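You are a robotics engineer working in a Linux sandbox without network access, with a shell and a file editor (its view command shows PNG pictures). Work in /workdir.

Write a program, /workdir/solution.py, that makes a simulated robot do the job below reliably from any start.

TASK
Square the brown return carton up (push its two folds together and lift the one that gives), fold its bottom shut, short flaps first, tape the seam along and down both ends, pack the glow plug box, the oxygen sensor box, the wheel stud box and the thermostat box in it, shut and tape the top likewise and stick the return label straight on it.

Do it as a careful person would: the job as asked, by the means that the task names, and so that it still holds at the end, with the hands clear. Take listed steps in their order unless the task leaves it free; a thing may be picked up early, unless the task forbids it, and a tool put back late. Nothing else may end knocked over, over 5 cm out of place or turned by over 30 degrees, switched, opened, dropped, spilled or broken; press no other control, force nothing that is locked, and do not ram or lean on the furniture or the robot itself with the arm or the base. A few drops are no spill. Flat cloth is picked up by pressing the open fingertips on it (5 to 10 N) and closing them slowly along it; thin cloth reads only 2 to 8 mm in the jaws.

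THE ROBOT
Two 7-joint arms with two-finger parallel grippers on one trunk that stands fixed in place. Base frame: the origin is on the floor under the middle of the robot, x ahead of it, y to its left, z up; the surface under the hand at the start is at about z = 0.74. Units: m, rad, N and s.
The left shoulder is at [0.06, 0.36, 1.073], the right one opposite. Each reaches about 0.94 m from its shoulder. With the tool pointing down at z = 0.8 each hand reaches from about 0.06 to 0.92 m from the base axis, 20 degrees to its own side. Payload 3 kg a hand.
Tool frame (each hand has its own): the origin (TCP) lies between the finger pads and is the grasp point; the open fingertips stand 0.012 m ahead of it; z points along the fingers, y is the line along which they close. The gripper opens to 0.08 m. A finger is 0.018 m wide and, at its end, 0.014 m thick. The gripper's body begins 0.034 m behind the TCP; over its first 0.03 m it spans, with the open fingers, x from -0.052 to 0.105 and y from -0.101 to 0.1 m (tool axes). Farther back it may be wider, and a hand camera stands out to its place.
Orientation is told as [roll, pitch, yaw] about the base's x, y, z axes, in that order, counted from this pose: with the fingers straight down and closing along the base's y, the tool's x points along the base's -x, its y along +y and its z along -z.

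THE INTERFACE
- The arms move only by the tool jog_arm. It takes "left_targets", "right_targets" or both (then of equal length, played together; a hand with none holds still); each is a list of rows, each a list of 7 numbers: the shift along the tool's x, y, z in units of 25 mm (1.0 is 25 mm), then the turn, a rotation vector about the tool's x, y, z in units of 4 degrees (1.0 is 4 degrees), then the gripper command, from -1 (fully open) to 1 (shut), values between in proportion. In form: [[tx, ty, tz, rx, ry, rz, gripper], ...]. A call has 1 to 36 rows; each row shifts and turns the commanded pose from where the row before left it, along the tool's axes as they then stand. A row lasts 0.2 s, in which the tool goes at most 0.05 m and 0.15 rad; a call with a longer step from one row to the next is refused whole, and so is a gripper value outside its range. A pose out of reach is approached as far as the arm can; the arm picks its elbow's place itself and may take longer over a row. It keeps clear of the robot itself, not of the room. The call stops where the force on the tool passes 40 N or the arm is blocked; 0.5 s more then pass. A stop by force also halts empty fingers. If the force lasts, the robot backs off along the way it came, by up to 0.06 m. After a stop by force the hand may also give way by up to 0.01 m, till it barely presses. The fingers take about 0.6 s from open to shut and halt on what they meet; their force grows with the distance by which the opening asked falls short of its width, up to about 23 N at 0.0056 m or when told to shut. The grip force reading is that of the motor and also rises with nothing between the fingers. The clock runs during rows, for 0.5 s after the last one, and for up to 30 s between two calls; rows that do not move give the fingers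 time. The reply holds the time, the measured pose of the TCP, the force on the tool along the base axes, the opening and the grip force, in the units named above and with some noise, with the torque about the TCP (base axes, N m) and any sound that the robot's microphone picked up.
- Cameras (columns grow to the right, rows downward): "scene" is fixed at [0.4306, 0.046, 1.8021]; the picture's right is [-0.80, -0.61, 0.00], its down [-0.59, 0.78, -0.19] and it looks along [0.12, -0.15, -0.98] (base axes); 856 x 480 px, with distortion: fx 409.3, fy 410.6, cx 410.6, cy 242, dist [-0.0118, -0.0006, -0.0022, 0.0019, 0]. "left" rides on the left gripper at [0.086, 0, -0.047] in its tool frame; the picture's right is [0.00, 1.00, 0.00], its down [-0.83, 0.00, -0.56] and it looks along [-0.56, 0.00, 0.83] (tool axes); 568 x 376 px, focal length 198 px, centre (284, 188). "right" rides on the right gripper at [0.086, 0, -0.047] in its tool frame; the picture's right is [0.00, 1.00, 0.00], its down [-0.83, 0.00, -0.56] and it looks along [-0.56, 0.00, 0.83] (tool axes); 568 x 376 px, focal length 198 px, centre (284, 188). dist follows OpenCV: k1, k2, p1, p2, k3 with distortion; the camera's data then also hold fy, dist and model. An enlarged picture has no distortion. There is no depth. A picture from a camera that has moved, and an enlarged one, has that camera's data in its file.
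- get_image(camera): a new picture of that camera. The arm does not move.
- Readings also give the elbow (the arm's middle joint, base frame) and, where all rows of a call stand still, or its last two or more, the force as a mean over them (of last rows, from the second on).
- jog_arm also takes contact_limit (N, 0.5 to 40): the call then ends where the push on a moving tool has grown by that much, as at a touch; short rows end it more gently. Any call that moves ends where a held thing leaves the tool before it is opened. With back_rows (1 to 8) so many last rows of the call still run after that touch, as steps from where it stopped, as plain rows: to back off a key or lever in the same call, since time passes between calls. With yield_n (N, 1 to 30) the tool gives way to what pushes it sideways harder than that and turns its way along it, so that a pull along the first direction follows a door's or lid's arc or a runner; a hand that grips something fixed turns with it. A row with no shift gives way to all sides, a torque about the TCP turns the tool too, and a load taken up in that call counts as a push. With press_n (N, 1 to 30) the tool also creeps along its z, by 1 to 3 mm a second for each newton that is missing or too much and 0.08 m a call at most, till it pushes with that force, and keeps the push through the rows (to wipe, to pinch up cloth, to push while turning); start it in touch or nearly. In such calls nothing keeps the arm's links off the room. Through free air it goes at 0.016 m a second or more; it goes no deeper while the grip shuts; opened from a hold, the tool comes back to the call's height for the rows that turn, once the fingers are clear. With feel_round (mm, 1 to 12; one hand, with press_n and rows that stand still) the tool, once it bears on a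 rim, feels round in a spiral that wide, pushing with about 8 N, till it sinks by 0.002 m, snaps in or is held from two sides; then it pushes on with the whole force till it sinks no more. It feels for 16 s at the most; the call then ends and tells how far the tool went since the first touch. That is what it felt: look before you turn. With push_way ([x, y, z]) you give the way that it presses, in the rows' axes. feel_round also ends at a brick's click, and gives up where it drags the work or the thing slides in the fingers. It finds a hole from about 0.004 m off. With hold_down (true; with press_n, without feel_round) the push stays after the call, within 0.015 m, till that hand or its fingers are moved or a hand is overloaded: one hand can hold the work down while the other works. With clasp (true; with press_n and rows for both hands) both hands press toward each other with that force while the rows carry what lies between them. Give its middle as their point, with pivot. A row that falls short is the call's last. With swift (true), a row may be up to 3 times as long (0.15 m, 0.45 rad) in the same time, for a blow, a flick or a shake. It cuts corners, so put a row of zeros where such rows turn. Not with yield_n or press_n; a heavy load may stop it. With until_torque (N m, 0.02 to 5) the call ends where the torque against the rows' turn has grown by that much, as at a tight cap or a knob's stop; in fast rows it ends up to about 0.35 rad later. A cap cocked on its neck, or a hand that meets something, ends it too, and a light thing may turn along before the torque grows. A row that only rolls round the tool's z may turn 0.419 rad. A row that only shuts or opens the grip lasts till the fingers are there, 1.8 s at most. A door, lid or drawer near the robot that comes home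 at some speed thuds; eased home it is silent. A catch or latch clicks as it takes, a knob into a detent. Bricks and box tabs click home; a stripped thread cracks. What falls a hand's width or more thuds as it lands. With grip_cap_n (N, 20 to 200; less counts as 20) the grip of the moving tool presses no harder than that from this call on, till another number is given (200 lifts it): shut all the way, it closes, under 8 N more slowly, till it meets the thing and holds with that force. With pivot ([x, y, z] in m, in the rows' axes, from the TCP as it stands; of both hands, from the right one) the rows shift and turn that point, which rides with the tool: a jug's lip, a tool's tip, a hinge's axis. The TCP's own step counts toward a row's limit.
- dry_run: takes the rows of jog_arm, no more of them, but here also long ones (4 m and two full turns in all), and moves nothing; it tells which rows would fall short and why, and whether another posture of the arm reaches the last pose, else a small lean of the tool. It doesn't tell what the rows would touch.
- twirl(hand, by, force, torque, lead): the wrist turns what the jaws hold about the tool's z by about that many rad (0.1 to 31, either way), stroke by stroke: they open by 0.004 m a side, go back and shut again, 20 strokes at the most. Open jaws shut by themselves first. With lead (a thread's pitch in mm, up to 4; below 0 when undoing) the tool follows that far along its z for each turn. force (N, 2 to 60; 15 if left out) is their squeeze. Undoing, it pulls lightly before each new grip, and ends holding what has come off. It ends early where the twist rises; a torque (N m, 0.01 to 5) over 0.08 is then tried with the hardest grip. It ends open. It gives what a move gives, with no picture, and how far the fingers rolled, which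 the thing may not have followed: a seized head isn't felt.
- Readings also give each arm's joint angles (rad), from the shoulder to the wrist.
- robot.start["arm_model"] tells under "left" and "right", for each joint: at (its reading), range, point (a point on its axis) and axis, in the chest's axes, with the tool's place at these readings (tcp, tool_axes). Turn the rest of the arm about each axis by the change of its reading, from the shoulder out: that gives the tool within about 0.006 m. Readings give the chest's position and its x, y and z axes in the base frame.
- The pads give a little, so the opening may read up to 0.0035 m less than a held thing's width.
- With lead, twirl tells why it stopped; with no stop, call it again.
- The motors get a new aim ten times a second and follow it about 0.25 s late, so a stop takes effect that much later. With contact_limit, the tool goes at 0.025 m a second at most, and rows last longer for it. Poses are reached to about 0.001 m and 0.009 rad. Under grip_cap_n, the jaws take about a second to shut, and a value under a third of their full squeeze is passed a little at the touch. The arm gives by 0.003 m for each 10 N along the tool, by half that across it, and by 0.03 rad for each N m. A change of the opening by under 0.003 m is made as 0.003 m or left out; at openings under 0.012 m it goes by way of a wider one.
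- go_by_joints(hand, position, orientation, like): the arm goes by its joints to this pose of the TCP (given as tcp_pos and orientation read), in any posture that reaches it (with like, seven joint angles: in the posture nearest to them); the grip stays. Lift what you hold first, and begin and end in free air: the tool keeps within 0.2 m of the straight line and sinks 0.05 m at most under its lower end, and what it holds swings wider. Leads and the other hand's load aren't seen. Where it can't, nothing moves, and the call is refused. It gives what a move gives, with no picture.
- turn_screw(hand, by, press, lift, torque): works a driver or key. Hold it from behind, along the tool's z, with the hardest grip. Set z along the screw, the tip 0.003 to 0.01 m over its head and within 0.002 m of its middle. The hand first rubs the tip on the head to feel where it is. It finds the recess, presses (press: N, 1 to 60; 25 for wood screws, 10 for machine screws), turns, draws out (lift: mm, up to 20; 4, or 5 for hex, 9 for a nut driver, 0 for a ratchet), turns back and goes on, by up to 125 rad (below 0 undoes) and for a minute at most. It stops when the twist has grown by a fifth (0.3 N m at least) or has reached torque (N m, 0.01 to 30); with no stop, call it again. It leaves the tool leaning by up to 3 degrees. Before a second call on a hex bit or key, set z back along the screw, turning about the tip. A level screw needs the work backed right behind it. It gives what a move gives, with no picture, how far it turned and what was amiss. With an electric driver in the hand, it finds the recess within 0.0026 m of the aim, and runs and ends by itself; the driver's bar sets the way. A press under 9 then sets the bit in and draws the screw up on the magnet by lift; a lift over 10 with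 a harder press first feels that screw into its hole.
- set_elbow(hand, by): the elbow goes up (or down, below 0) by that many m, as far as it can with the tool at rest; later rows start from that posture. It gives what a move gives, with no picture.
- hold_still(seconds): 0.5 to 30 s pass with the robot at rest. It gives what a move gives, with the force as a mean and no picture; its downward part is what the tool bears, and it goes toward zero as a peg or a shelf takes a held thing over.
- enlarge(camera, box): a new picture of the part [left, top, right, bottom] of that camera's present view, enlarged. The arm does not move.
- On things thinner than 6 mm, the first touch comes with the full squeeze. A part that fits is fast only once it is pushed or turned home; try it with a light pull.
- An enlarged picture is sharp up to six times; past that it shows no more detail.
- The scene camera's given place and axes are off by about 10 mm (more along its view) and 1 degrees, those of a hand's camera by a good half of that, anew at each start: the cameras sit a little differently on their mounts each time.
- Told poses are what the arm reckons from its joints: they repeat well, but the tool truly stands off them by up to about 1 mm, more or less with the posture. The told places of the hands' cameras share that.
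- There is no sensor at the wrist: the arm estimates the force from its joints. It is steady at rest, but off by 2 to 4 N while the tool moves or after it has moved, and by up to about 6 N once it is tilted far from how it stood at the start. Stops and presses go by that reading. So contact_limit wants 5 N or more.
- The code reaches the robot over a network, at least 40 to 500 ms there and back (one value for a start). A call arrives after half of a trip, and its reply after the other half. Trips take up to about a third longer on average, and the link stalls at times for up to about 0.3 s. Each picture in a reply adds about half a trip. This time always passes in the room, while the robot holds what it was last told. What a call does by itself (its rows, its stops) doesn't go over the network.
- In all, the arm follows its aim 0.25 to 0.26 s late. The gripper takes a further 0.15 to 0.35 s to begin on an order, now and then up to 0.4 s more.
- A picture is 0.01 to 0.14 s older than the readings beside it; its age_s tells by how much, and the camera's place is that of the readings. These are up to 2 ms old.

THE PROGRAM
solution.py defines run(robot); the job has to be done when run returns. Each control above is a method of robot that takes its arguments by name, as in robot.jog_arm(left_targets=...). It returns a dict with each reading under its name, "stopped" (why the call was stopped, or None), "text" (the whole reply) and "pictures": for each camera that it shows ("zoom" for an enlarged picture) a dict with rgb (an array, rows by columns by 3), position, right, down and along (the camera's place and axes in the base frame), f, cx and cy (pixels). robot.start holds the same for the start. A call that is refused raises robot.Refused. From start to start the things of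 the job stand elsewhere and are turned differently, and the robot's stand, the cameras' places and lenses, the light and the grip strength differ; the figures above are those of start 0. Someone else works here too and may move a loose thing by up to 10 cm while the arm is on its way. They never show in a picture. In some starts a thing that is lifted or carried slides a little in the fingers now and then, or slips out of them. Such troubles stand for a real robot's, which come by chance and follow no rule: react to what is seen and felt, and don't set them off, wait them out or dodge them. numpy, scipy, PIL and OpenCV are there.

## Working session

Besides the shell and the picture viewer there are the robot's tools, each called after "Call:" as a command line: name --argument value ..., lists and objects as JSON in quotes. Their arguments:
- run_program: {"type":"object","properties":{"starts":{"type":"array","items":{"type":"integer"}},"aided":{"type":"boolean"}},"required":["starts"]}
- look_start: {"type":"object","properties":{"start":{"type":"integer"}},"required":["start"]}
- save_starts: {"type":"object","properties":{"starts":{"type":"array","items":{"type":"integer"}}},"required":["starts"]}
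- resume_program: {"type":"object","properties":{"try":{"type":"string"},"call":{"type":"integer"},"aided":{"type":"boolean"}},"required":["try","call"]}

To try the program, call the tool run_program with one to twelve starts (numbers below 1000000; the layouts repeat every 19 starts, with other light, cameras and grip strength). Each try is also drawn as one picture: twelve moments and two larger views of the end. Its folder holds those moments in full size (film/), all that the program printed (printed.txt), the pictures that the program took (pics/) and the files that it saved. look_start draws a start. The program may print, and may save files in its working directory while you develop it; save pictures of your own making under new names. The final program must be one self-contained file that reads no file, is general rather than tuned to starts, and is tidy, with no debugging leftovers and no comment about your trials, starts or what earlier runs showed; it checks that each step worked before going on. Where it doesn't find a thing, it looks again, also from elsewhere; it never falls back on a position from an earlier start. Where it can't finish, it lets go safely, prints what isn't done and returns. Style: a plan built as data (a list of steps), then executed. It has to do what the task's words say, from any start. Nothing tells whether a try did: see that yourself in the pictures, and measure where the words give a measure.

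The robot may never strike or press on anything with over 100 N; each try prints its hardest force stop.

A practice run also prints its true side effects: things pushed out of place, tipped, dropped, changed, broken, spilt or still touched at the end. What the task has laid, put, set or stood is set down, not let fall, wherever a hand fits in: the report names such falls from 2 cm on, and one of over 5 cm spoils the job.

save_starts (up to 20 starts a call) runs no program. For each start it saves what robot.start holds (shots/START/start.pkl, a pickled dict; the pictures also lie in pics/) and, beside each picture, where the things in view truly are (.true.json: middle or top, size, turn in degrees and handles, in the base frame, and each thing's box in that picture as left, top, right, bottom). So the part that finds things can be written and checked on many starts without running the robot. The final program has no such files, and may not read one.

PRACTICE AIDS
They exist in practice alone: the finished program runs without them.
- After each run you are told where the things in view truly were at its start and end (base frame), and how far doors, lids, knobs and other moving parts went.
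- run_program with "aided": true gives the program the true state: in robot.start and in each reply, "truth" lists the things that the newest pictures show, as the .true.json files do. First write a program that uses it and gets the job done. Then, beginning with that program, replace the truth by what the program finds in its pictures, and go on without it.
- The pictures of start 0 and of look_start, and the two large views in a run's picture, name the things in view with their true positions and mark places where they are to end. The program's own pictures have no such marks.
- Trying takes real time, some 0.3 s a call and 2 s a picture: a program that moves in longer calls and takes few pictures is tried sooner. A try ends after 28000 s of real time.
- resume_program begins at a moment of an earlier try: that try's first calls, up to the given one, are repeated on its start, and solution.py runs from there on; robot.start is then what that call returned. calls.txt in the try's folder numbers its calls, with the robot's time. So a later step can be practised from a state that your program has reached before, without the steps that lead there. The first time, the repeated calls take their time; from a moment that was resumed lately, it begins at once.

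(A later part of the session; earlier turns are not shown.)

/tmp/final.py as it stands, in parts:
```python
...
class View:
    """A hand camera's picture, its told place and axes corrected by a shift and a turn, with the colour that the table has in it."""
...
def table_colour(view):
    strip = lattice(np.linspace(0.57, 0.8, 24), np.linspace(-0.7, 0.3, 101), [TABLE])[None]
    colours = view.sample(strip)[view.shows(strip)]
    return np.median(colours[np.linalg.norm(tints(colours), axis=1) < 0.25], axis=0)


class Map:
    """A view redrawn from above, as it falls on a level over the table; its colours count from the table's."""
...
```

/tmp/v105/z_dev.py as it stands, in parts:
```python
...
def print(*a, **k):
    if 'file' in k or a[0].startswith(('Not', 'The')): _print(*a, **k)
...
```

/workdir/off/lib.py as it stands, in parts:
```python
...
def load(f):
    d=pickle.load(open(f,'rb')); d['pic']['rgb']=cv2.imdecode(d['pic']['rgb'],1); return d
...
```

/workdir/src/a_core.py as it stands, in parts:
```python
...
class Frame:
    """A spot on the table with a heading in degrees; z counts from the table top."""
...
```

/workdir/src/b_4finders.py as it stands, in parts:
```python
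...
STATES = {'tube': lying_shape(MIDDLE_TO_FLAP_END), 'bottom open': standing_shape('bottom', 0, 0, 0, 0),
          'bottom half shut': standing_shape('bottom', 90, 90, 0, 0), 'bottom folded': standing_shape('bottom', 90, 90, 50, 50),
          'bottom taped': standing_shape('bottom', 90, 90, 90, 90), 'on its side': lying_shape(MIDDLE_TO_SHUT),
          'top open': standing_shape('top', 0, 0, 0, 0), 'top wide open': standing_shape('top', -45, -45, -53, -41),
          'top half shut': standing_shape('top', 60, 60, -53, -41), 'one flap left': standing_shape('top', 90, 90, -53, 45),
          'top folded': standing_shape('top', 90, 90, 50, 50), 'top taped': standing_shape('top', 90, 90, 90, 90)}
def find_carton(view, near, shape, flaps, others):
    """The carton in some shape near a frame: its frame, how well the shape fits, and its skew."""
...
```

View /workdir/runs/110_start275/film.png

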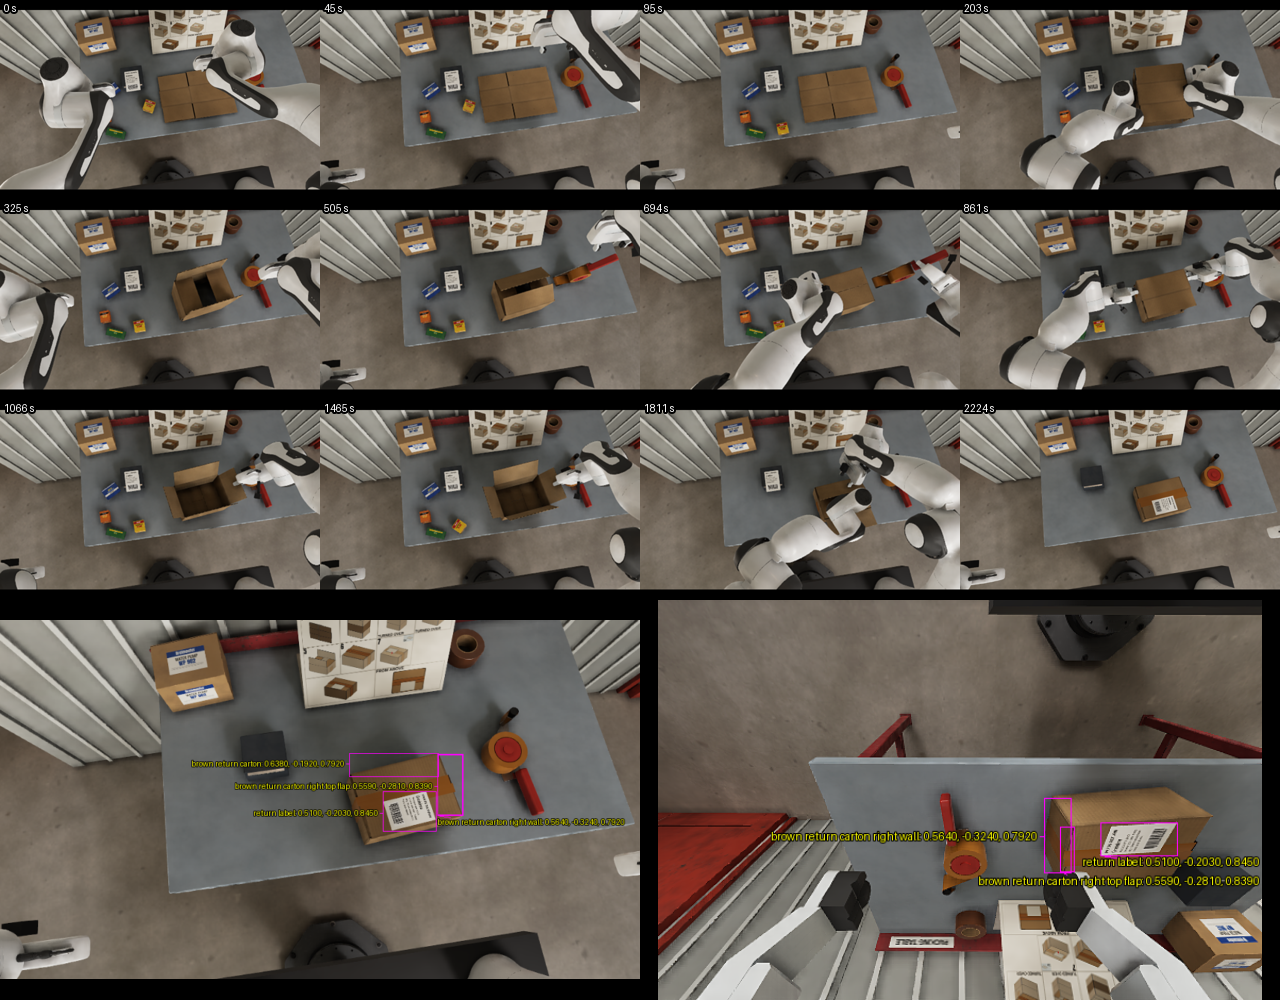

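```bash
cd /workdir && python3 - <<'E'
import cv2,numpy as np
a=[]
for n in (562,585,598,630,644,676,689,723,758,791,804,836):
    im=cv2.imread(f'/workdir/runs/110_start275/pics/{n}_right.png')[40:260,150:420]; im=cv2.resize(im,None,fx=1.35,fy=1.35); cv2.putText(im,str(n),(4,20),0,0.7,(0,255,255),2); a.append(im)
cv2.imwrite('/tmp/a.png',np.vstack([np.hstack(a[i:i+4]) for i in (0,4,8)]))
E
grep -h " splay " runs/10[58]_*/log.txt | awk 'NR%2==0' | sed 's/@@.*//' | cut -c1-120 | head -24; sed -n '/^def flap_pose/,/^def /p' src/b_1poses.py; grep -h "open the top wide" runs/*/printed.txt | grep -v "^==" | cut -c1-140 | sort | uniq -c
```

```text
#497 t=822 splay | l e=[1,0,4] F=[2,1,5] g=37.0/2 | r e=[2,-2,4] F=[-2,0,4] g=36.6/0 
#345 t=592 splay | l e=[0,-1,4] F=[0,-2,7] g=36.7/1 | r e=[0,0,3] F=[-2,-1,3] g=36.9/1 
#352 t=669 splay | l e=[0,-1,5] F=[-2,0,7] g=36.1/0 | r e=[1,0,4] F=[-4,-1,6] g=36.6/1 
#369 t=622 splay | l e=[0,-1,4] F=[4,-2,4] g=36.0/2 | r e=[0,1,3] F=[-1,0,5] g=36.2/0 
#405 t=735 splay | l e=[-1,-1,5] F=[-1,2,10] g=35.6/0 | r e=[0,0,3] F=[1,-1,6] g=36.2/0 
#339 t=690 splay | l e=[-1,-1,5] F=[-2,0,8] g=35.9/0 | r e=[0,0,2] F=[-1,0,1] g=36.4/1 
#373 t=636 splay | l e=[0,-1,4] F=[3,0,5] g=36.8/1 | r e=[1,0,2] F=[-1,0,3] g=36.0/2 
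#477 t=862 splay | l e=[0,0,4] F=[2,2,6] g=36.4/1 | r e=[0,-1,2] F=[0,0,6] g=36.5/1 
#495 t=899 splay | l e=[1,0,4] F=[3,2,6] g=36.2/1 | r e=[0,0,3] F=[0,1,6] g=35.9/0 
#338 t=557 splay | l e=[0,-1,4] F=[1,1,6] g=36.3/1 | r e=[0,0,2] F=[-4,0,1] g=36.6/1 
#378 t=735 splay | l e=[-1,-1,4] F=[2,-2,7] g=36.7/1 | r e=[0,0,2] F=[-1,0,4] g=36.6/1 
#340 t=610 splay | l e=[1,0,3] F=[2,0,5] g=35.9/2 | r e=[1,-1,3] F=[-2,1,3] g=35.9/0 
#342 t=576 splay | l e=[2,-2,4] F=[4,-2,6] g=36.3/1 | r e=[0,1,3] F=[-3,0,3] g=36.3/2 
#379 t=698 splay | l e=[1,0,3] F=[5,1,5] g=36.4/2 | r e=[1,-1,3] F=[0,4,3] g=36.0/0 
#337 t=585 splay | l e=[1,0,3] F=[3,1,5] g=36.2/2 | r e=[1,0,3] F=[-1,2,6] g=36.2/0 
#375 t=673 splay | l e=[1,-1,3] F=[2,2,3] g=36.0/2 | r e=[1,1,2] F=[-1,1,5] g=36.0/1 
#392 t=658 splay | l e=[1,0,3] F=[2,2,6] g=36.4/1 | r e=[0,-1,2] F=[-4,0,1] g=36.3/2 
#401 t=714 splay | l e=[1,-1,3] F=[4,1,8] g=36.6/1 | r e=[1,0,4] F=[-1,-2,3] g=36.6/1 
#334 t=624 splay | l e=[2,0,4] F=[4,-2,6] g=36.6/1 | r e=[1,-1,3] F=[0,-1,7] g=36.5/0 
#353 t=606 splay | l e=[1,-1,4] F=[1,0,4] g=37.0/2 | r e=[0,1,3] F=[-3,1,4] g=36.3/1 
#409 t=642 splay | l e=[0,0,3] F=[2,0,1] g=36.5/2 | r e=[2,0,5] F=[1,-2,8] g=36.2/0 
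#348 t=581 splay | l e=[1,0,4] F=[4,0,4] g=36.2/2 | r e=[0,0,4] F=[-2,1,5] g=35.9/0 
#365 t=598 splay | l e=[1,-1,4] F=[2,2,4] g=36.0/1 | r e=[0,1,4] F=[-3,1,4] g=36.0/1 
def flap_pose(carton, hand, kind, rim, angle, radius, lean, gap=OPEN, face=1, along=0.0, pitch=0.0):
    """The hand's inner finger on a flap at this angle (0 upright, 90 shut), on its outer face or (face -1) its inner."""
    side = SIDE[hand]
    out = side * EY if kind == 'short' else -side * EX
    hinge = out * (LENGTH - 0.002) + UP * (rim - 0.0035) if kind == 'short' else out * (WIDTH - 0.002) + UP * rim + EY * along
    up, normal = UP * cos(angle) - out * sin(angle), face * (out * cos(angle) + UP * sin(angle))
    across = out * cos(lean) - UP * sin(lean)
    R = axes(-UP * cos(lean) - out * sin(lean), across * (side if kind == 'short' else -1)) @ turn(EY * pitch * D)
    finger = hinge + up * radius + normal * (0.002 + 0.007 * abs(normal @ across) + 0.009 * abs(normal @ R[:, 0]))
    overhang = (FLAP - radius) * max(0.0, sin(-angle - lean)) * (face > 0)
    return carton.tips(finger + across * (gap / 2 + 0.007 + overhang), R, gap)


def folding_pose(carton, hand, kind, rim, angle, aside=-0.009, pitch=LONG_PITCH):
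      2 open the top wide: a move was cut short: stopped in row 10 (left hand): the force on the tool changed by as much as was asked; the commanded
      1 open the top wide: a move was cut short: stopped in row 13 (left hand): the force on the tool changed by as much as was asked; the commanded
      3 open the top wide: a move was cut short: stopped in row 9 (left hand): the force on the tool changed by as much as was asked; the commanded 
```

View /tmp/a.png

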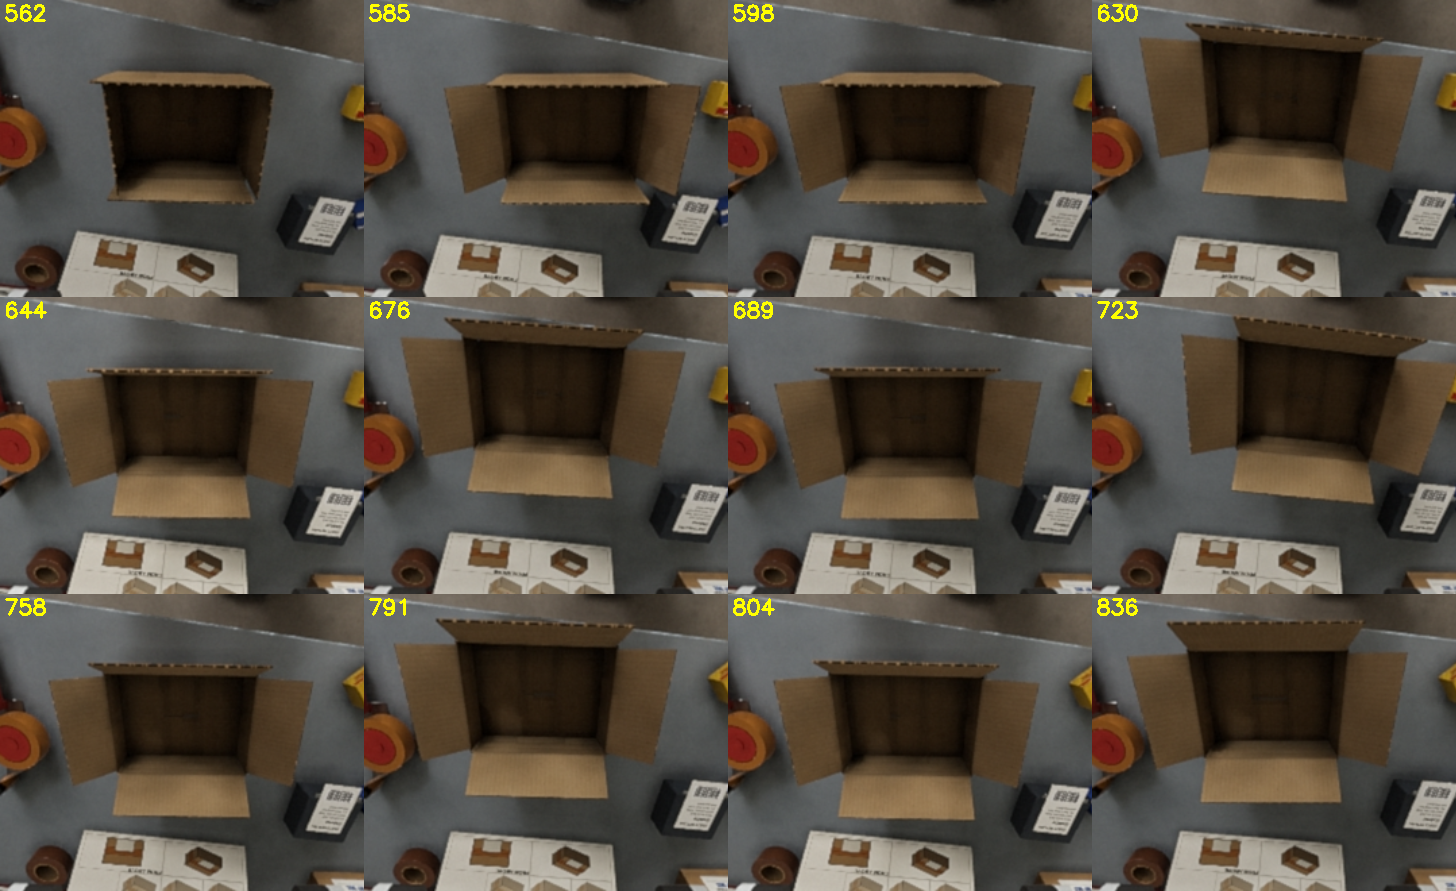

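```bash
cd /workdir && grep -n "STATES" -A14 src/b_4finders.py | sed -n 1,24p; sed -n '/^def standing/,/^def /p' src/b_4finders.py; grep -n "^def \|^class " src/b_4finders.py src/b_3sight.py src/c_1survey.py | cut -d: -f3 | tr '\n' ' '; sed -n 30,60p off/lib.py; sed -n '/^class Job/,/def fixtures/p' src/c_1survey.py; sed -n '/^class View/,/^class Map/p' src/b_3sight.py | head -50
```

```text
228:STATES = {'tube': lying_shape(MIDDLE_TO_FLAP_END), 'bottom open': standing_shape('bottom', 0, 0, 0, 0),
229-          'bottom half shut': standing_shape('bottom', 90, 90, 0, 0), 'bottom folded': standing_shape('bottom', 90, 90, 50, 50),
230-          'bottom taped': standing_shape('bottom', 90, 90, 90, 90), 'on its side': lying_shape(MIDDLE_TO_SHUT),
231-          'top open': standing_shape('top', 0, 0, 0, 0), 'top wide open': standing_shape('top', -45, -45, -53, -41),
232-          'top half shut': standing_shape('top', 60, 60, -53, -41), 'one flap left': standing_shape('top', 90, 90, -53, 45),
233-          'top folded': standing_shape('top', 90, 90, 50, 50), 'top taped': standing_shape('top', 90, 90, 90, 90)}
234-
235-
236-def find_carton(view, near, shape, flaps, others):
237-    """The carton in some shape near a frame: its frame, how well the shape fits, and its skew."""
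238-    chart = Map(view, near.o, 0.15, 0.36, 0.0015)
239-    board = chart.smoothed(chart.smoothed(chart.coloured('board'), cv2.MORPH_CLOSE, 0.006), cv2.MORPH_OPEN, 0.003)
240-    chart.shown &= ~chart.smoothed(chart.draw([block.corners() for block in others]), cv2.MORPH_DILATE, 0.008)
241-    for hull in chart.patches(board & chart.shown, 0.015, convex=True)[:1]:
242-        board |= chart.smoothed(hull, cv2.MORPH_DILATE, 0.004) & chart.smoothed(board | (chart.light < 0.5), cv2.MORPH_CLOSE, 0.006) & (chart.light < 0.6)
def standing_shape(end, *flaps):
    """The standing carton with its left, right, near and far flap at about these angles, its far wall shifted to the left by skew."""
    rim, play = RIM[end], np.where(np.array(flaps) < 0, 40, 12)

    def shape(x, y, yaw, skew, *angles):
        parts = [lattice([-WIDTH, WIDTH], [-LENGTH, LENGTH], [0, rim])]
        for out, angle in zip((EY, -EY, -EX, EX), np.clip(angles, flaps - play, flaps + play)):
            hinge = (out + np.outer([-1, 1], np.cross(UP, out))) * [WIDTH - 0.006, LENGTH - 0.006, 0] + out * 0.005 + UP * (rim - 0.002)
            parts.append(np.vstack([hinge, hinge + FLAP * (UP * cos(angle) - out * sin(angle))]))
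        return [Frame((x, y), yaw).place(part + part[:, :1] / WIDTH * skew * EY) for part in parts]
    return shape, flaps


STATES = {'tube': lying_shape(MIDDLE_TO_FLAP_END), 'bottom open': standing_shape('bottom', 0, 0, 0, 0),
          'bottom half shut': standing_shape('bottom', 90, 90, 0, 0), 'bottom folded': standing_shape('bottom', 90, 90, 50, 50),
          'bottom taped': standing_shape('bottom', 90, 90, 90, 90), 'on its side': lying_shape(MIDDLE_TO_SHUT),
          'top open': standing_shape('top', 0, 0, 0, 0), 'top wide open': standing_shape('top', -45, -45, -53, -41),
          'top half shut': standing_shape('top', 60, 60, -53, -41), 'one flap left': standing_shape('top', 90, 90, -53, 45),
          'top folded': standing_shape('top', 90, 90, 50, 50), 'top taped': standing_shape('top', 90, 90, 90, 90)}


def find_carton(view, near, shape, flaps, others):
def rigid(*parts) def best_of(findings, least) def spots_of(view, height, least, most, pick) def paper(chart) def box_colour(name, strictness=1.0, stripe=0.0) def find_box(view, name, near, least=0.87) def shows_inside(view, carton, name) def bare_board(chart) def find_blank(view, near) def find_label(view, near, height=FEEDER_HEIGHT) def find_label_on_feeder(view, near) def hub_spots(view) def find_gun(view, near) def red_spots(view) def paint_gun(chart, gun) def middle_of_red(charts, paintings) def find_fallen_gun(views, near) def find_poster(view, front) def find_table(view, side) def lying_shape(ahead) def standing_shape(end, *flaps) def find_carton(view, near, shape, flaps, others) class View def grid(origin, along, across, reach, cell) def find_finger(view, pose, side) def matching_spots(pictures) def camera_correction(shots) def tints(rgb) def table_colour(view) class Map def descend(misfit, values,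 steps) class Job def bring(job, height=0.36, **goals) def park(job, *hands) def look(job, hand) def look_at(job, hand, *lookout) def close_up(job, hand, view, spot, reach) def calibrate(job) def locate(job, name, hand, last, spots, find, reach) def locate_box(job, name) def locate_label(job) def locate_gun(job) def locate_blank(job) def survey(job) def agree(one, other, period=360, play=1.0) def see_carton(job, *states) def notice_changes(job)     d=pickle.load(open(f,'rb')); d['pic']['rgb']=cv2.imdecode(d['pic']['rgb'],1); return d
def pics(run): return [load(f) for f in sorted(glob.glob(f'/workdir/runs/{run}*/p0*.pkl'))]
def mont(ims,cols,w,h=None,name='a'):
    h=h or w; out=[]
    for im in ims:
        if im.ndim==2: im=np.dstack([im]*3)
        s=min(w/im.shape[1],h/im.shape[0]); r=cv2.resize(im,(int(im.shape[1]*s),int(im.shape[0]*s)),interpolation=cv2.INTER_AREA); t=np.zeros((h,w,3),'u1'); t[:r.shape[0],:r.shape[1]]=r; out.append(t)
    while len(out)%cols: out.append(out[0]*0)
    cv2.imwrite(f'/workdir/view/{name}.png',np.vstack([np.hstack(out[i:i+cols]) for i in range(0,len(out),cols)])[:,:,::-1])
def tcp(d,hand): return Pose(d[hand+'_tcp_pos'],Rotation.from_euler('xyz',d[hand+'_orientation']).as_matrix()@DOWN)
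def views(run):
    C=pickle.load(open(glob.glob(f'/workdir/runs/{run}*/cal.pkl')[0],'rb')); P=pics(run)
    for d in P: d['view']=View(d['pic'],C[d['kw']['camera']])
    return P
class J: pass
def jobat(run,n):
    fs=sorted((int(f.split('job')[-1][:-4]),f) for f in glob.glob(f'/workdir/runs/{run}/job*.pkl')); f=[f for k,f in fs if k<=n][-1]
    j=Job.__new__(Job)
    for k,v in pickle.load(open(f,'rb')).items(): setattr(j,k,eval(v))
    return j
def viewat(run,n):
    d=load(f'/workdir/runs/{run}/p{n:04d}.pkl'); j=jobat(run,n); return View(d['pic'],*j.cameras[d['kw']['camera']]),j,d
def outline(view,parts,col=(0,255,0),im=None):
    im=view.rgb.copy() if im is None else im
    for p in parts: cv2.polylines(im,[cv2.convexHull(np.int32(view.pixels(p)*16))],True,col,1,cv2.LINE_AA,4)
    return im
def segs(hand,q):
    po,P=fk(hand,q,True); z=po.R[:,2]
    return {'upper':(P[0],P[2]),'elbow':(P[2],P[3]),'fore':(P[3],P[4]),'wrist':(P[4],po.p-z*0.207),'j7':(po.p-z*0.25,po.p-z*0.1),'palm':(po.p-z*0.06+po.R[:,1]*0.08,po.p-z*0.06-po.R[:,1]*0.08),'cam':(po.p-z*0.065,po.p-z*0.065+po.R[:,0]*0.09)}
def segd(a,b):
    t=np.linspace(0,1,25)[:,None]; A=a[0]+(a[1]-a[0])*t; B=b[0]+(b[1]-b[0])*t
class Job:
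    """The robot and what is known about the things so far."""

    def __init__(self, robot):
        self.robot, self.arms = robot, Arms(robot)
        self.cameras, self.ends = {}, {}
        self.front = self.poster = self.label = self.gun = None
        self.blank = self.blank_goal = self.station = self.lying_place = self.carton = None
        self.state, self.gun_away, self.label_laid = 'flat', False, False
        self.boxes, self.taken_from, self.taped = {}, {}, set()

    def fixtures(self):
class View:
    """A hand camera's picture, its told place and axes corrected by a shift and a turn, with the colour that the table has in it."""

    def __init__(self, picture, correction=np.zeros(6), table=None):
        self.rgb, self.table = picture['rgb'], table
        told = np.column_stack([picture['right'], picture['down'], picture['along']])
        self.eye, self.R = picture['position'] + told @ correction[:3], told @ turn(correction[3:])
        self.focal, self.centre = picture['f'], np.array([picture['cx'], picture['cy']]) - 0.5
        self.size = np.array(self.rgb.shape[1::-1])

    def slopes(self, points):
        seen = (points - self.eye) @ self.R
        return np.clip(seen[..., :2] / np.maximum(seen[..., 2:], 1e-3), -3, 3)

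    def pixels(self, points):
        return self.slopes(points) * self.focal + self.centre

    def rays(self, pixels):
        rays = np.column_stack([(pixels - self.centre) / self.focal, np.ones(len(pixels))]) @ self.R.T
        return rays / np.linalg.norm(rays, axis=1, keepdims=True)

    def shows(self, points):
        """Whether the points are in the picture and not behind the hand's own open fingers."""
        pixels, (across, ahead) = self.pixels(points), np.moveaxis(self.slopes(points), -1, 0)
        hidden = (ahead > 0.75) | (ahead > 0.28) & (np.abs(across) > 0.36) & (np.abs(across) < 0.45 + ahead)
        return ((pixels >= 0) & (pixels <= self.size - 1)).all(axis=-1) & ~hidden

    def sample(self, points):
        """The colours at a grid of points."""
        return cv2.remap(self.rgb, self.pixels(points).astype(np.float32), None, cv2.INTER_LINEAR).astype(np.float32)


def grid(origin, along, across, reach, cell):
    """A square grid of points about the origin."""
    ticks = np.arange(-round(reach / cell), round(reach / cell) + 1) * cell
    return origin + ticks[:, None, None] * along + ticks[None, :, None] * across


PAD = [(0, 12), (8.3, 12), (8.3, -4.5), (0, -4.5)]
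FINGER = [(8.3, 12), (13.2, 12), (13.2, -4.5), (21, -15), (14.5, -15), (7.5, -4.5), (8.3, -4.5)]


def find_finger(view, pose, side):
    """Looks for the black pad in one of the hand's own white fingers; gives a point on it and its pixel."""
    cell, half = 0.0003, 73
    pattern = np.zeros((2 * half + 1,) * 2, np.float32)
    for shape, shade in ((PAD, -1), (FINGER, 1)):
        cv2.fillPoly(pattern, [np.int32((np.array(shape) * [side, 1] * 0.001 / cell + half) * 16)], shade, shift=4)
    counted = np.where(pattern != 0, 1, 0.4 * cv2.dilate(np.abs(pattern), np.ones((17, 1)))).astype(np.float32)
    face = pose.p + pose.R @ [0.0075, side * pose.gap / 2, -0.001]
```

```bash
cd /workdir && cat >> off/lib.py <<'E'
def rawview(run,name,table=None):
    import json
    j=json.load(open(f'/workdir/runs/{run}/pics/{name}.json')); j={k:np.array(v) if isinstance(v,list) else v for k,v in j.items()}
    j['rgb']=cv2.imread(f'/workdir/runs/{run}/pics/{name}.png')[:,:,::-1].copy(); v=View(j); v.table=table_colour(v) if table is None else table; return v
E
cat > off/m2.py <<'E'
exec(open('/workdir/off/lib.py').read())
fit=Map.fit; last=[]
def f(self,*a,**k):
    r=fit(self,*a,**k); last[:]=[r]; return r
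Map.fit=f
t=rawview('110_start275','015_right').table
for n in (562,585,598,630,644,676,689,723,758,791,804,836,850,874):
    v=rawview('110_start275',f'{n}_right',t); print(n,end=' ')
    for s in ('top open','top wide open'):
        find_carton(v,Frame((0.58,-0.2),7),*STATES[s],[]); val,sh=last[0]; print(s,np.int32(val[:2]*1000),round(val[2]),np.int32(val[4:]),'%.3f'%sh,end=' | ')
    print()
E
python3 off/m2.py; sed -n '/^def both/,/^def /p' src/*.py; sed -n '/def rows/,/def move/p' src/a_core.py
```

```text
562 top open [ 561 -194] 9 [ 2  8  1 -3] 0.979 | top wide open [ 562 -197] -43 [14 -2 24  5] 0.719 | 
585 top open [ 550 -130] 9 [-17 -20  10  -4] 0.813 | top wide open [ 557 -139] 9 [ -25 -127   18    0] 0.923 | 
598 top open [ 561 -195] 7 [-13 -14  14  -4] 0.844 | top wide open [ 567 -199] 7 [-33 -40  20   4] 0.970 | 
630 top open [ 525 -177] 8 [-13 -20 -14 -13] 0.750 | top wide open [ 520 -198] 2 [-58 -46  -7 -26] 0.969 | 
644 top open [ 565 -205] 6 [-21 -31  33 -21] 0.759 | top wide open [ 566 -201] 6 [-51 -47 -12 -28] 0.971 | 
676 top open [ 531 -187] 9 [-14 -11 -15 -15] 0.739 | top wide open [ 524 -208] 4 [-48 -55 -12 -31] 0.976 | 
689 top open [ 561 -191] 6 [-18 -31  54 -35] 0.748 | top wide open [ 567 -198] 6 [-49 -48  -8 -33] 0.977 | 
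723 top open [ 536 -121] 8 [-12 -15   8 -23] 0.689 | top wide open [ 525 -139] 0 [-43 -54 -17 -30] 0.924 | 
758 top open [ 564 -198] 6 [-23 -25  28 -19] 0.742 | top wide open [ 569 -201] 6 [-56 -44 -15 -31] 0.976 | 
791 top open [ 529 -230] 4 [-24 -12  24 -22] 0.607 | top wide open [ 529 -218] 4 [-54 -47 -16 -36] 0.855 | 
804 top open [ 583 -207] 4 [-13 -23  15 -12] 0.723 | top wide open [ 570 -203] 6 [-61 -44 -17 -34] 0.976 | 
836 top open [ 542 -220] 5 [-17 -15   8 -20] 0.606 | top wide open [ 538 -214] 6 [-54 -49 -23 -37] 0.872 | 
850 top open [ 567 -187] 2 [-14 -21  18 -12] 0.705 | top wide open [ 567 -200] 7 [-50 -48 -23 -38] 0.979 | 
874 top open [ 551 -201] 6 [-14 -12  22 -13] 0.621 | top wide open [ 554 -201] 6 [-49 -52 -60 -46] 0.971 | 
def both(make, values):
    return {hand: [make(hand, v) for v in values] for hand in SIDE}


def lift_hands(job, by, *hands):
    def rows(self, ways, step, swing):
        """The rows that take the hands through their ways together, and the aims at the end."""
        rows, aims = {hand: [] for hand in ways}, {hand: self.aim[hand] for hand in ways}
        for goals in zip(*ways.values()):
            legs = {hand: (goal.p - aims[hand].p, rotvec(aims[hand].R.T @ goal.R)) for hand, goal in zip(ways, goals)}
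            count = max(1, *(int(np.ceil(max(np.linalg.norm(d) / step, np.linalg.norm(r) / swing))) for d, r in legs.values()))
            for hand, goal in zip(ways, goals):
                (d, r), start = legs[hand], aims[hand]
                gap = start.gap if goal.gap is None else goal.gap
                for k in range(count):
                    shift = (start.R @ turn(r * k / count)).T @ d / count
                    rows[hand].append([*map(float, shift / 0.025), *map(float, r / count / (4 * D)), float(np.clip(1 - gap / 0.04, -1, 1))])
                aims[hand] = goal.opened(gap)
        return rows, aims

    def reaches(self, step=1.0, **ways):
        rows, _ = self.rows(ways, step, 2.0)
        try:
            return 'every row is in reach' in self.robot.dry_run(**{hand + '_targets': r for hand, r in rows.items()})['text']
        except self.robot.Refused:
            return False

    def move(self, left=None, right=None, step=0.035, swing=0.12, must=True, **options):
```

```bash
cd /workdir && sed -n '/^def slide_blank/,/^def stand_up/p' src/c_3carton.py; sed -n 40,110p runs/110_start272/calls.txt | awk '{printf "%s:%s:%s ",$1,$2,substr($4,1,3)}'; echo; ls runs/110_start272/pics/*.png | sed 's/.*\///;s/.png//' | sort -n | head -50 | tr '\n' ' '; grep -h "40 N" runs/09[5-9]*/log.txt runs/10*/log.txt | grep "^#" | wc -l; dev/ST 095 108 | grep -i "40 N\|limit" | cut -c1-200
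```

```text
def slide_blank(job):
    """Presses both hands on the flat carton and draws it to where it is to be squared up."""
    arms, goal = job.arms, job.blank_goal
    for _ in range(3):
        blank = job.blank
        if np.linalg.norm(blank.o - goal.o) < 0.01 and abs(blank.yaw - goal.yaw) < 2.5:
            return
        lean = next((lean for lean in (0, 10, 20) if reach_room('left', sliding_pose(blank, 'left', 0, lean)) > 0.02), 30)
        arms.travel(0.18, **{hand: sliding_pose(blank, hand, 0.04, lean) for hand in SIDE})
        arms.move(**{hand: sliding_pose(blank, hand, 0.018, lean) for hand in SIDE}, step=0.008)
        sunk = bear_down(job, 12, 0.02, *SIDE)
        say(job, f'press {np.round(list(sunk.values()), 3)}')
        arms.move(**both(lambda hand, k: sliding_pose(blank.toward(goal, k), hand, 0.018 - sunk[hand], lean), (0.25, 0.5, 0.75, 1)),
                  step=0.012, swing=0.04)
        lift_hands(job, 0.06)
        locate_blank(job)
    raise Trouble('the flat carton does not follow the hands')


def square_up(job):
    """Pushes the two folds together, lifts the right one, and bends the tube past square so that it stays open."""
    slide_blank(job)
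    arms, blank = job.arms, job.blank
    job.carton = blank.shifted(0, -SHIFT - 0.01)
    left, right = squaring_poses(blank, 2, -0.008)
    arms.travel(0.16, left=left.raised(0.04), right=right.raised(0.04))
    arms.move(left, right.at_height(0.014), step=0.01, contact_limit=10)
    arms.move(*map(list, zip(*(squaring_poses(blank, *stage) for stage in PUSHING))), step=0.004)
    for stage in LIFTING:
        if not arms.move(*squaring_poses(blank, *stage), step=0.006, must=False):
            arms.move(*squaring_poses(blank, *stage), step=0.003)
        log(np.int32(np.round([*arms.force('left')[1:], *arms.force('right')[1:]])), end='')
    for press in (-0.03, -0.008, -0.004, -0.001, 0.002, 0.005):
        arms.move(right=hook_pose(blank, 95, press), step=0.004)
        if arms.force('right')[2] > 8:
            break
    say(job, f'hook{press}')
    away = arms.aim['left'].moved(blank.R @ [0, 0.05, 0.07])
    arms.move(left=[away, away.moved(blank.R @ [0, 0.17, 0.13])], step=0.025)
    arms.move(right=[hook_pose(blank, angle, press) for angle in (105, 115, 125, 132)], step=0.012)
    say(job, 'over', ['right'])
    arms.wait(6)
    arms.move(right=[hook_pose(blank, angle, press - 0.003) for angle in (125, 115, 105, 95)] + [hook_pose(blank, 85, -0.012)], step=0.015)
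    arms.move(right=arms.aim['right'].moved(blank.R @ [0, -0.06, 0.03]))


def quarter_roll(job, grips, below, ahead, goal, drawn_by):
    """Rolls the held carton a quarter turn over its far edge, which is drawn to its place by that angle."""
    edges = job.carton.shifted(ahead, 0), goal.shifted(-below, 0)

    def at(hand, angle, lift):
        frame = edges[0].toward(edges[1], min(1, angle / drawn_by)).shifted(below * sin(angle) - ahead * cos(angle), 0)
        return rolled_pose(frame, below * cos(angle) + ahead * sin(angle) + lift, angle, grips[hand])

    job.arms.move(**{hand: [at(hand, angle, 0.004) for angle in range(0, 91, 10)] for hand in grips}, step=0.012, swing=0.07)
    job.carton = goal
    job.arms.move(**{hand: at(hand, 90, -0.001) for hand in grips}, step=0.003)
    say(job, 'down', list(grips))


def stand_up(job, ahead):
40:37.6:get 41:38.0:dry 42:40.0:jog 43:40.2:get 44:40.6:enl 45:41.0:get 46:41.4:enl 47:43.5:dry 48:46.2:jog 49:46.4:dry 50:51.3:jog 51:51.6:get 52:55.1:jog 53:57.9:jog 54:60.2:jog 55:61.7:jog 56:62.0:dry 57:65.5:jog 58:67.5:jog 59:68.8:jog 60:70.5:jog 61:70.7:dry 62:76.0:jog 63:76.2:get 64:76.6:enl 65:77.1:dry 66:80.0:jog 67:81.0:set 68:82.6:go_ 69:82.8:dry 70:88.3:jog 71:90.4:jog 72:91.3:jog 73:92.3:jog 74:93.2:jog 75:94.2:jog 76:95.1:jog 77:96.0:jog 78:96.9:jog 79:99.2:jog 80:100.5:jog 81:100.8:dry 82:106.4:jog 83:106.6:dry 84:111.3:jog 85:111.5:get 86:111.9:enl 87:112.4:dry 88:117.2:jog 89:119.5:jog 90:121.8:jog 91:122.8:jog 92:126.9:jog 93:127.2:dry 94:130.7:jog 95:131.7:set 96:133.3:go_ 97:133.5:dry 98:137.0:jog 99:137.3:dry 100:140.9:jog 101:141.1:dry 102:144.0:jog 103:144.3:dry 104:147.7:jog 105:148.0:get 106:148.3:enl 107:148.8:dry 108:151.7:jog 109:151.9:dry 110:156.1:jog 
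000_left 000_right 000_scene 004_left 005_right 009_left 010_right 014_left 015_right 018_left 019_right 023_left 024_right 030_left 031_zoom 032_left 033_zoom 034_left 035_zoom 036_left 037_zoom 039_left 040_zoom 046_right 050_right 051_zoom 052_right 053_zoom 060_left 076_left 077_zoom 103_right 104_zoom 128_right 129_zoom 162_right 163_left 190_right 191_left 207_right 208_left 224_right 225_left 245_right 334_right 342_right 345_right 346_left 364_right 365_left 6
```

View /workdir/runs/110_start272/film.png

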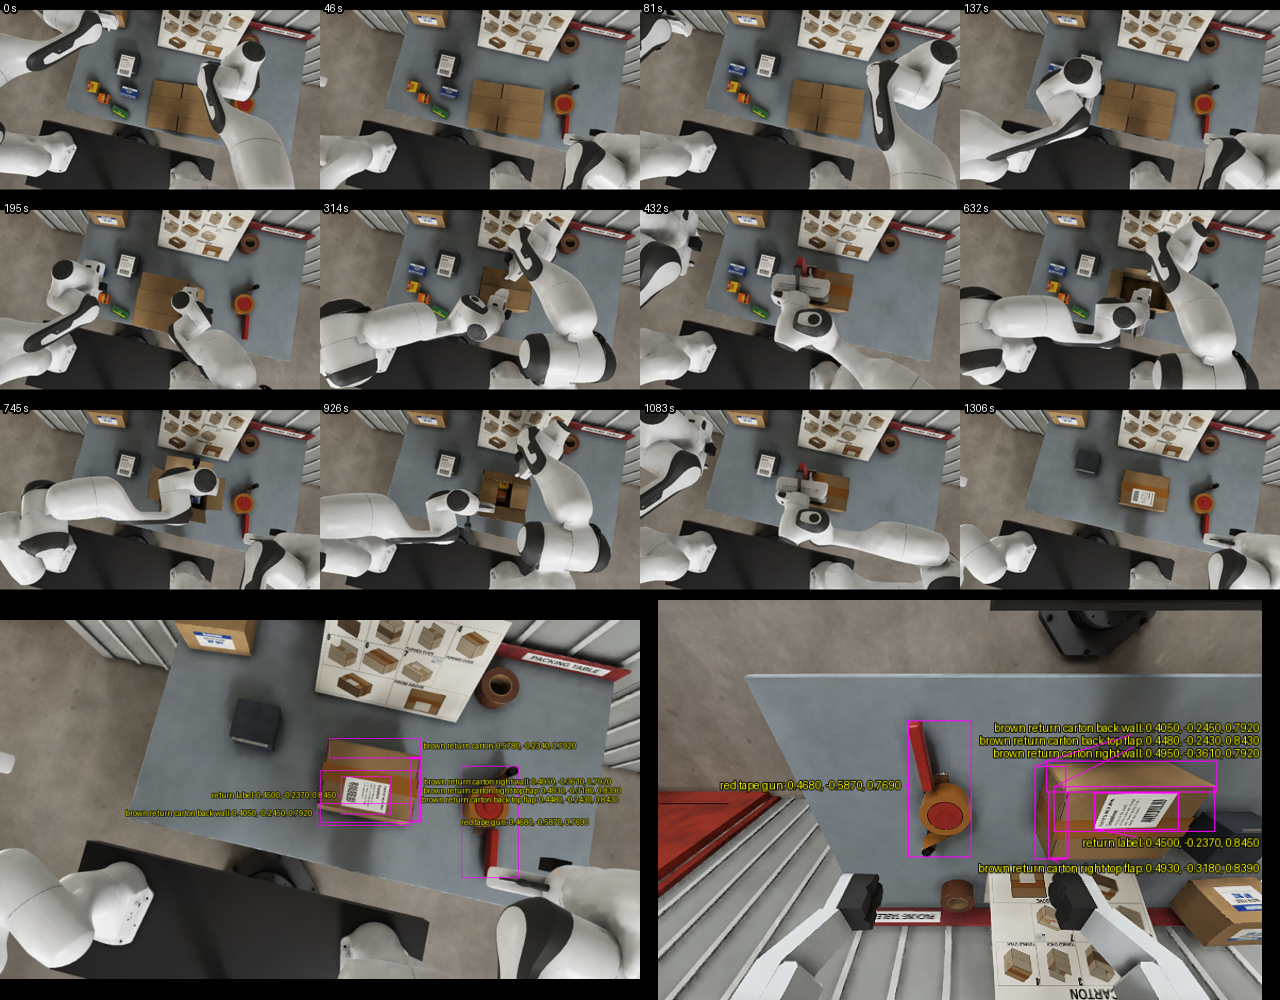

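```bash
cd /workdir && grep -n "^PUSHING\|^LIFTING" -A1 src/*.py | cut -c1-260; for f in runs/10[58]_*/log.txt; do echo -n "$(echo $f | sed 's/.*start//;s/\/.*//') "; grep -h "^\[.*hook" $f | head -1 | tr -s ' ' | cut -c1-120; done; grep -h "blank\b" runs/108_*/log.txt | head -24 | cut -c1-90; cat src/z_dev.py | sed -n 1,200p | grep -n "^def \|^class "; cat src/t0.py
```

```text
src/b_1poses.py:17:PUSHING = ((2, 0.015), (3, 0.015), (4, 0.015), (6, 0.012), (8, 0.009), (12, 0.006), (16, 0.004))
src/b_1poses.py:18:LIFTING = ((22, 0.003), (30, 0.002), (40, 0.001), (50, 0), (60, 0), (70, 0), (80, 0), (88, 0, 0.01), (95, 0, 0.012))
src/b_1poses.py-19-GENTLE, FIRM, TAPE_FORCE = 20, 200, 9
218 [ 7 1 -8 0][ 9 -1 -9 -1][ 7 0 -4 0][ 3 0 -3 -1][ 4 3 -5 0][11 7 -6 -1][11 9 -9 0][ 9 8 -6 2][ 4 2 -7 1]#104 t=135 hook0.
220 [ 9 1 -9 0][ 8 1 -6 1][ 5 0 -4 0][ 3 -1 -4 0][ 2 1 -4 0][ 7 4 -7 0][ 11 10 -10 1][12 12 -9 4][ 6 3 -6 1]#113 t=150 hook0
223 [ 13 1 -10 2][ 8 -1 -5 2][ 7 -2 -4 1][ 4 -3 -3 1][ 4 1 -3 2][11 4 -8 1][14 9 -8 2][ 4 2 -4 0][ 3 0 -7 3]#122 t=184 hook0
224 [ 7 -1 -8 0][ 6 0 -6 0][ 3 -2 -5 0][ 3 -2 -4 -1][ 5 0 -4 -1][ 5 2 -8 -1][10 8 -8 -1][ 9 7 -9 5][ 4 1 -6 1]#137 t=187 hoo
225 [11 5 -8 -1][ 5 2 -4 -2][ 4 0 -3 -3][ 4 2 -3 -1][ 9 3 -5 0][10 5 -8 0][10 10 -7 0][ 5 2 -3 0][ 6 2 -7 1]#170 t=258 hook0
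226 [ 9 2 -8 -1][ 11 1 -10 -2][ 6 1 -3 -2][ 4 0 -2 -2][ 5 3 -5 -2][ 8 4 -7 -2][11 9 -7 -2][ 4 2 -3 0][ 3 2 -5 -1]#104 t=174 
228 [ 8 2 -9 0][ 8 1 -6 0][ 5 2 -4 -1][ 3 -2 -4 0][ 4 1 -3 -1][ 8 4 -6 0][11 9 -8 1][ 5 4 -5 1][ 3 1 -6 1]#136 t=189 hook0.0
230 [ 9 -2 -8 -2][ 7 -1 -7 -1][ 5 -1 -5 0][ 4 -3 -3 0][ 6 1 -4 0][ 8 4 -5 0][11 8 -7 0][ 5 2 -4 1][ 4 0 -6 4]#105 t=149 hook
231 [ 8 0 -7 1][ 8 -1 -6 2][ 6 -2 -3 -1][ 4 1 -2 1][ 6 -1 -2 0][ 8 3 -8 1][11 8 -7 1][ 3 4 -3 0][ 2 1 -5 1]#136 t=207 hook0.
232 [ 8 0 -9 -1][10 0 -7 1][ 6 -1 -5 0][ 4 -3 -2 -1][ 6 -1 -5 -1][ 9 4 -6 0][ 9 6 -6 0][11 8 -6 2][ 5 2 -5 0]#105 t=132 hook
233 [ 6 -1 -7 1][ 8 -1 -8 2][ 3 -3 -4 1][ 1 -3 -4 1][ 4 -1 -5 1][ 8 3 -7 0][ 8 6 -6 0][ 8 7 -6 2][ 3 2 -6 2]#143 t=238 hook0
234 [14 4 -8 1][10 1 -5 0][ 7 2 -4 -1][ 5 -2 -2 -1][ 6 1 -2 -2][ 9 4 -6 0][14 9 -7 0][ 4 2 -2 0][ 4 0 -4 0]#103 t=143 hook0.
248 [ 7 -1 -7 -1][ 13 0 -12 0][ 6 0 -5 -1][ 3 -1 -4 -1][ 3 1 -4 0][ 6 3 -8 -1][10 10 -9 -2][ 9 9 -8 -1][ 4 2 -6 0]#108 t=135
252 [ 8 0 -4 -1][11 1 -9 3][ 3 0 -1 1][ 4 -2 0 0][ 4 2 -2 0][ 9 5 -3 0][10 9 -6 0][ 9 9 -5 3][ 3 3 -3 2]#141 t=221 hook0.005
253 [12 3 -9 -2][ 6 -1 -2 1][ 6 0 -2 -1][ 4 0 -2 -1][ 3 1 -1 0][ 8 4 -5 -3][11 9 -6 1][10 8 -6 7][ 6 0 -6 3]#103 t=135 hook0
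254 [ 9 1 -9 1][ 8 1 -7 1][ 4 -2 -4 -1][ 4 -1 -3 0][ 4 1 -4 0][ 9 4 -6 0][11 7 -7 1][10 8 -8 6][ 5 2 -6 1]#143 t=211 hook0.0
255 [ 8 1 -6 -1][10 0 -9 0][ 3 -1 -2 -1][ 3 -1 -3 0][ 4 2 -5 -1][ 8 4 -5 0][10 9 -7 -1][12 9 -8 1][ 4 1 -6 0]#154 t=217 hook
257 [ 9 3 -8 0][12 3 -8 -1][ 6 0 -5 -1][ 5 0 -3 -3][ 7 2 -6 -2][ 9 4 -7 -2][12 8 -8 -2][ 4 3 -5 0][ 3 1 -6 0]#161 t=252 hook
258 [ 8 2 -8 0][10 1 -8 0][ 5 1 -6 0][ 4 -1 -4 -2][ 4 0 -4 -1][ 8 5 -6 0][11 8 -9 -1][11 10 -8 3][ 2 3 -6 1]#101 t=144 hook0
259 [ 8 1 -5 -1][ 8 0 -6 -1][ 5 0 -3 -1][ 3 -3 -2 -1][ 6 0 -5 -2][ 7 4 -7 -1][10 7 -9 -2][ 3 0 -4 0][ 4 0 -6 0]#120 t=166 ho
260 [ 6 -4 -8 0][ 8 -3 -8 1][ 4 -3 -4 -1][ 4 -2 -4 1][ 1 -2 -2 0][ 6 2 -6 0][12 8 -8 1][ 5 2 -5 1][ 3 -1 -6 2]#107 t=132 hoo
261 [ 8 0 -7 2][ 7 0 -6 0][ 3 -2 -4 1][ 1 -2 -4 0][ 0 1 -2 0][ 7 6 -6 0][ 8 8 -6 0][ 8 7 -6 6][ 3 3 -6 2]#120 t=151 hook0.00
263 [ 8 -1 -6 0][ 6 -1 -5 0][ 5 -1 -4 0][ 4 -2 -4 -2][ 4 0 -2 -1][ 9 2 -4 0][10 7 -6 0][ 4 3 -2 2][ 6 3 -4 0]#137 t=176 hook
7:def log(*a, **k):
9:class Spy:
30:def say(job, tag, hands=('left', 'right')):
36:def snap(job, name=None, at=None, size=0.5, cam='scene', show=('carton',)):
53:def keep(job, hand, tag):
61:def mark(job): log('RESUME', job.robot.n, 't=%.1f' % job.arms.now['t']); pickle.dump({k: plain(v) for k, v in vars(job).items() if k not in ('robot', 'arms', 'overview')}, open(f'job{job.robot.n}.pkl', 'wb'))
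62:def plain(v):
71:def check(job, name, found, note):
83:def check_carton(job, state, carton=None, share=0, skew=0, angles=0):
93:def tired(job, step, trouble):
99:def print(*a, **k):
102:def run(robot):
109:def steps(job, first=0, last=99):
114:def mishap(job, k, way=None):
def script(job): steps(job)
```

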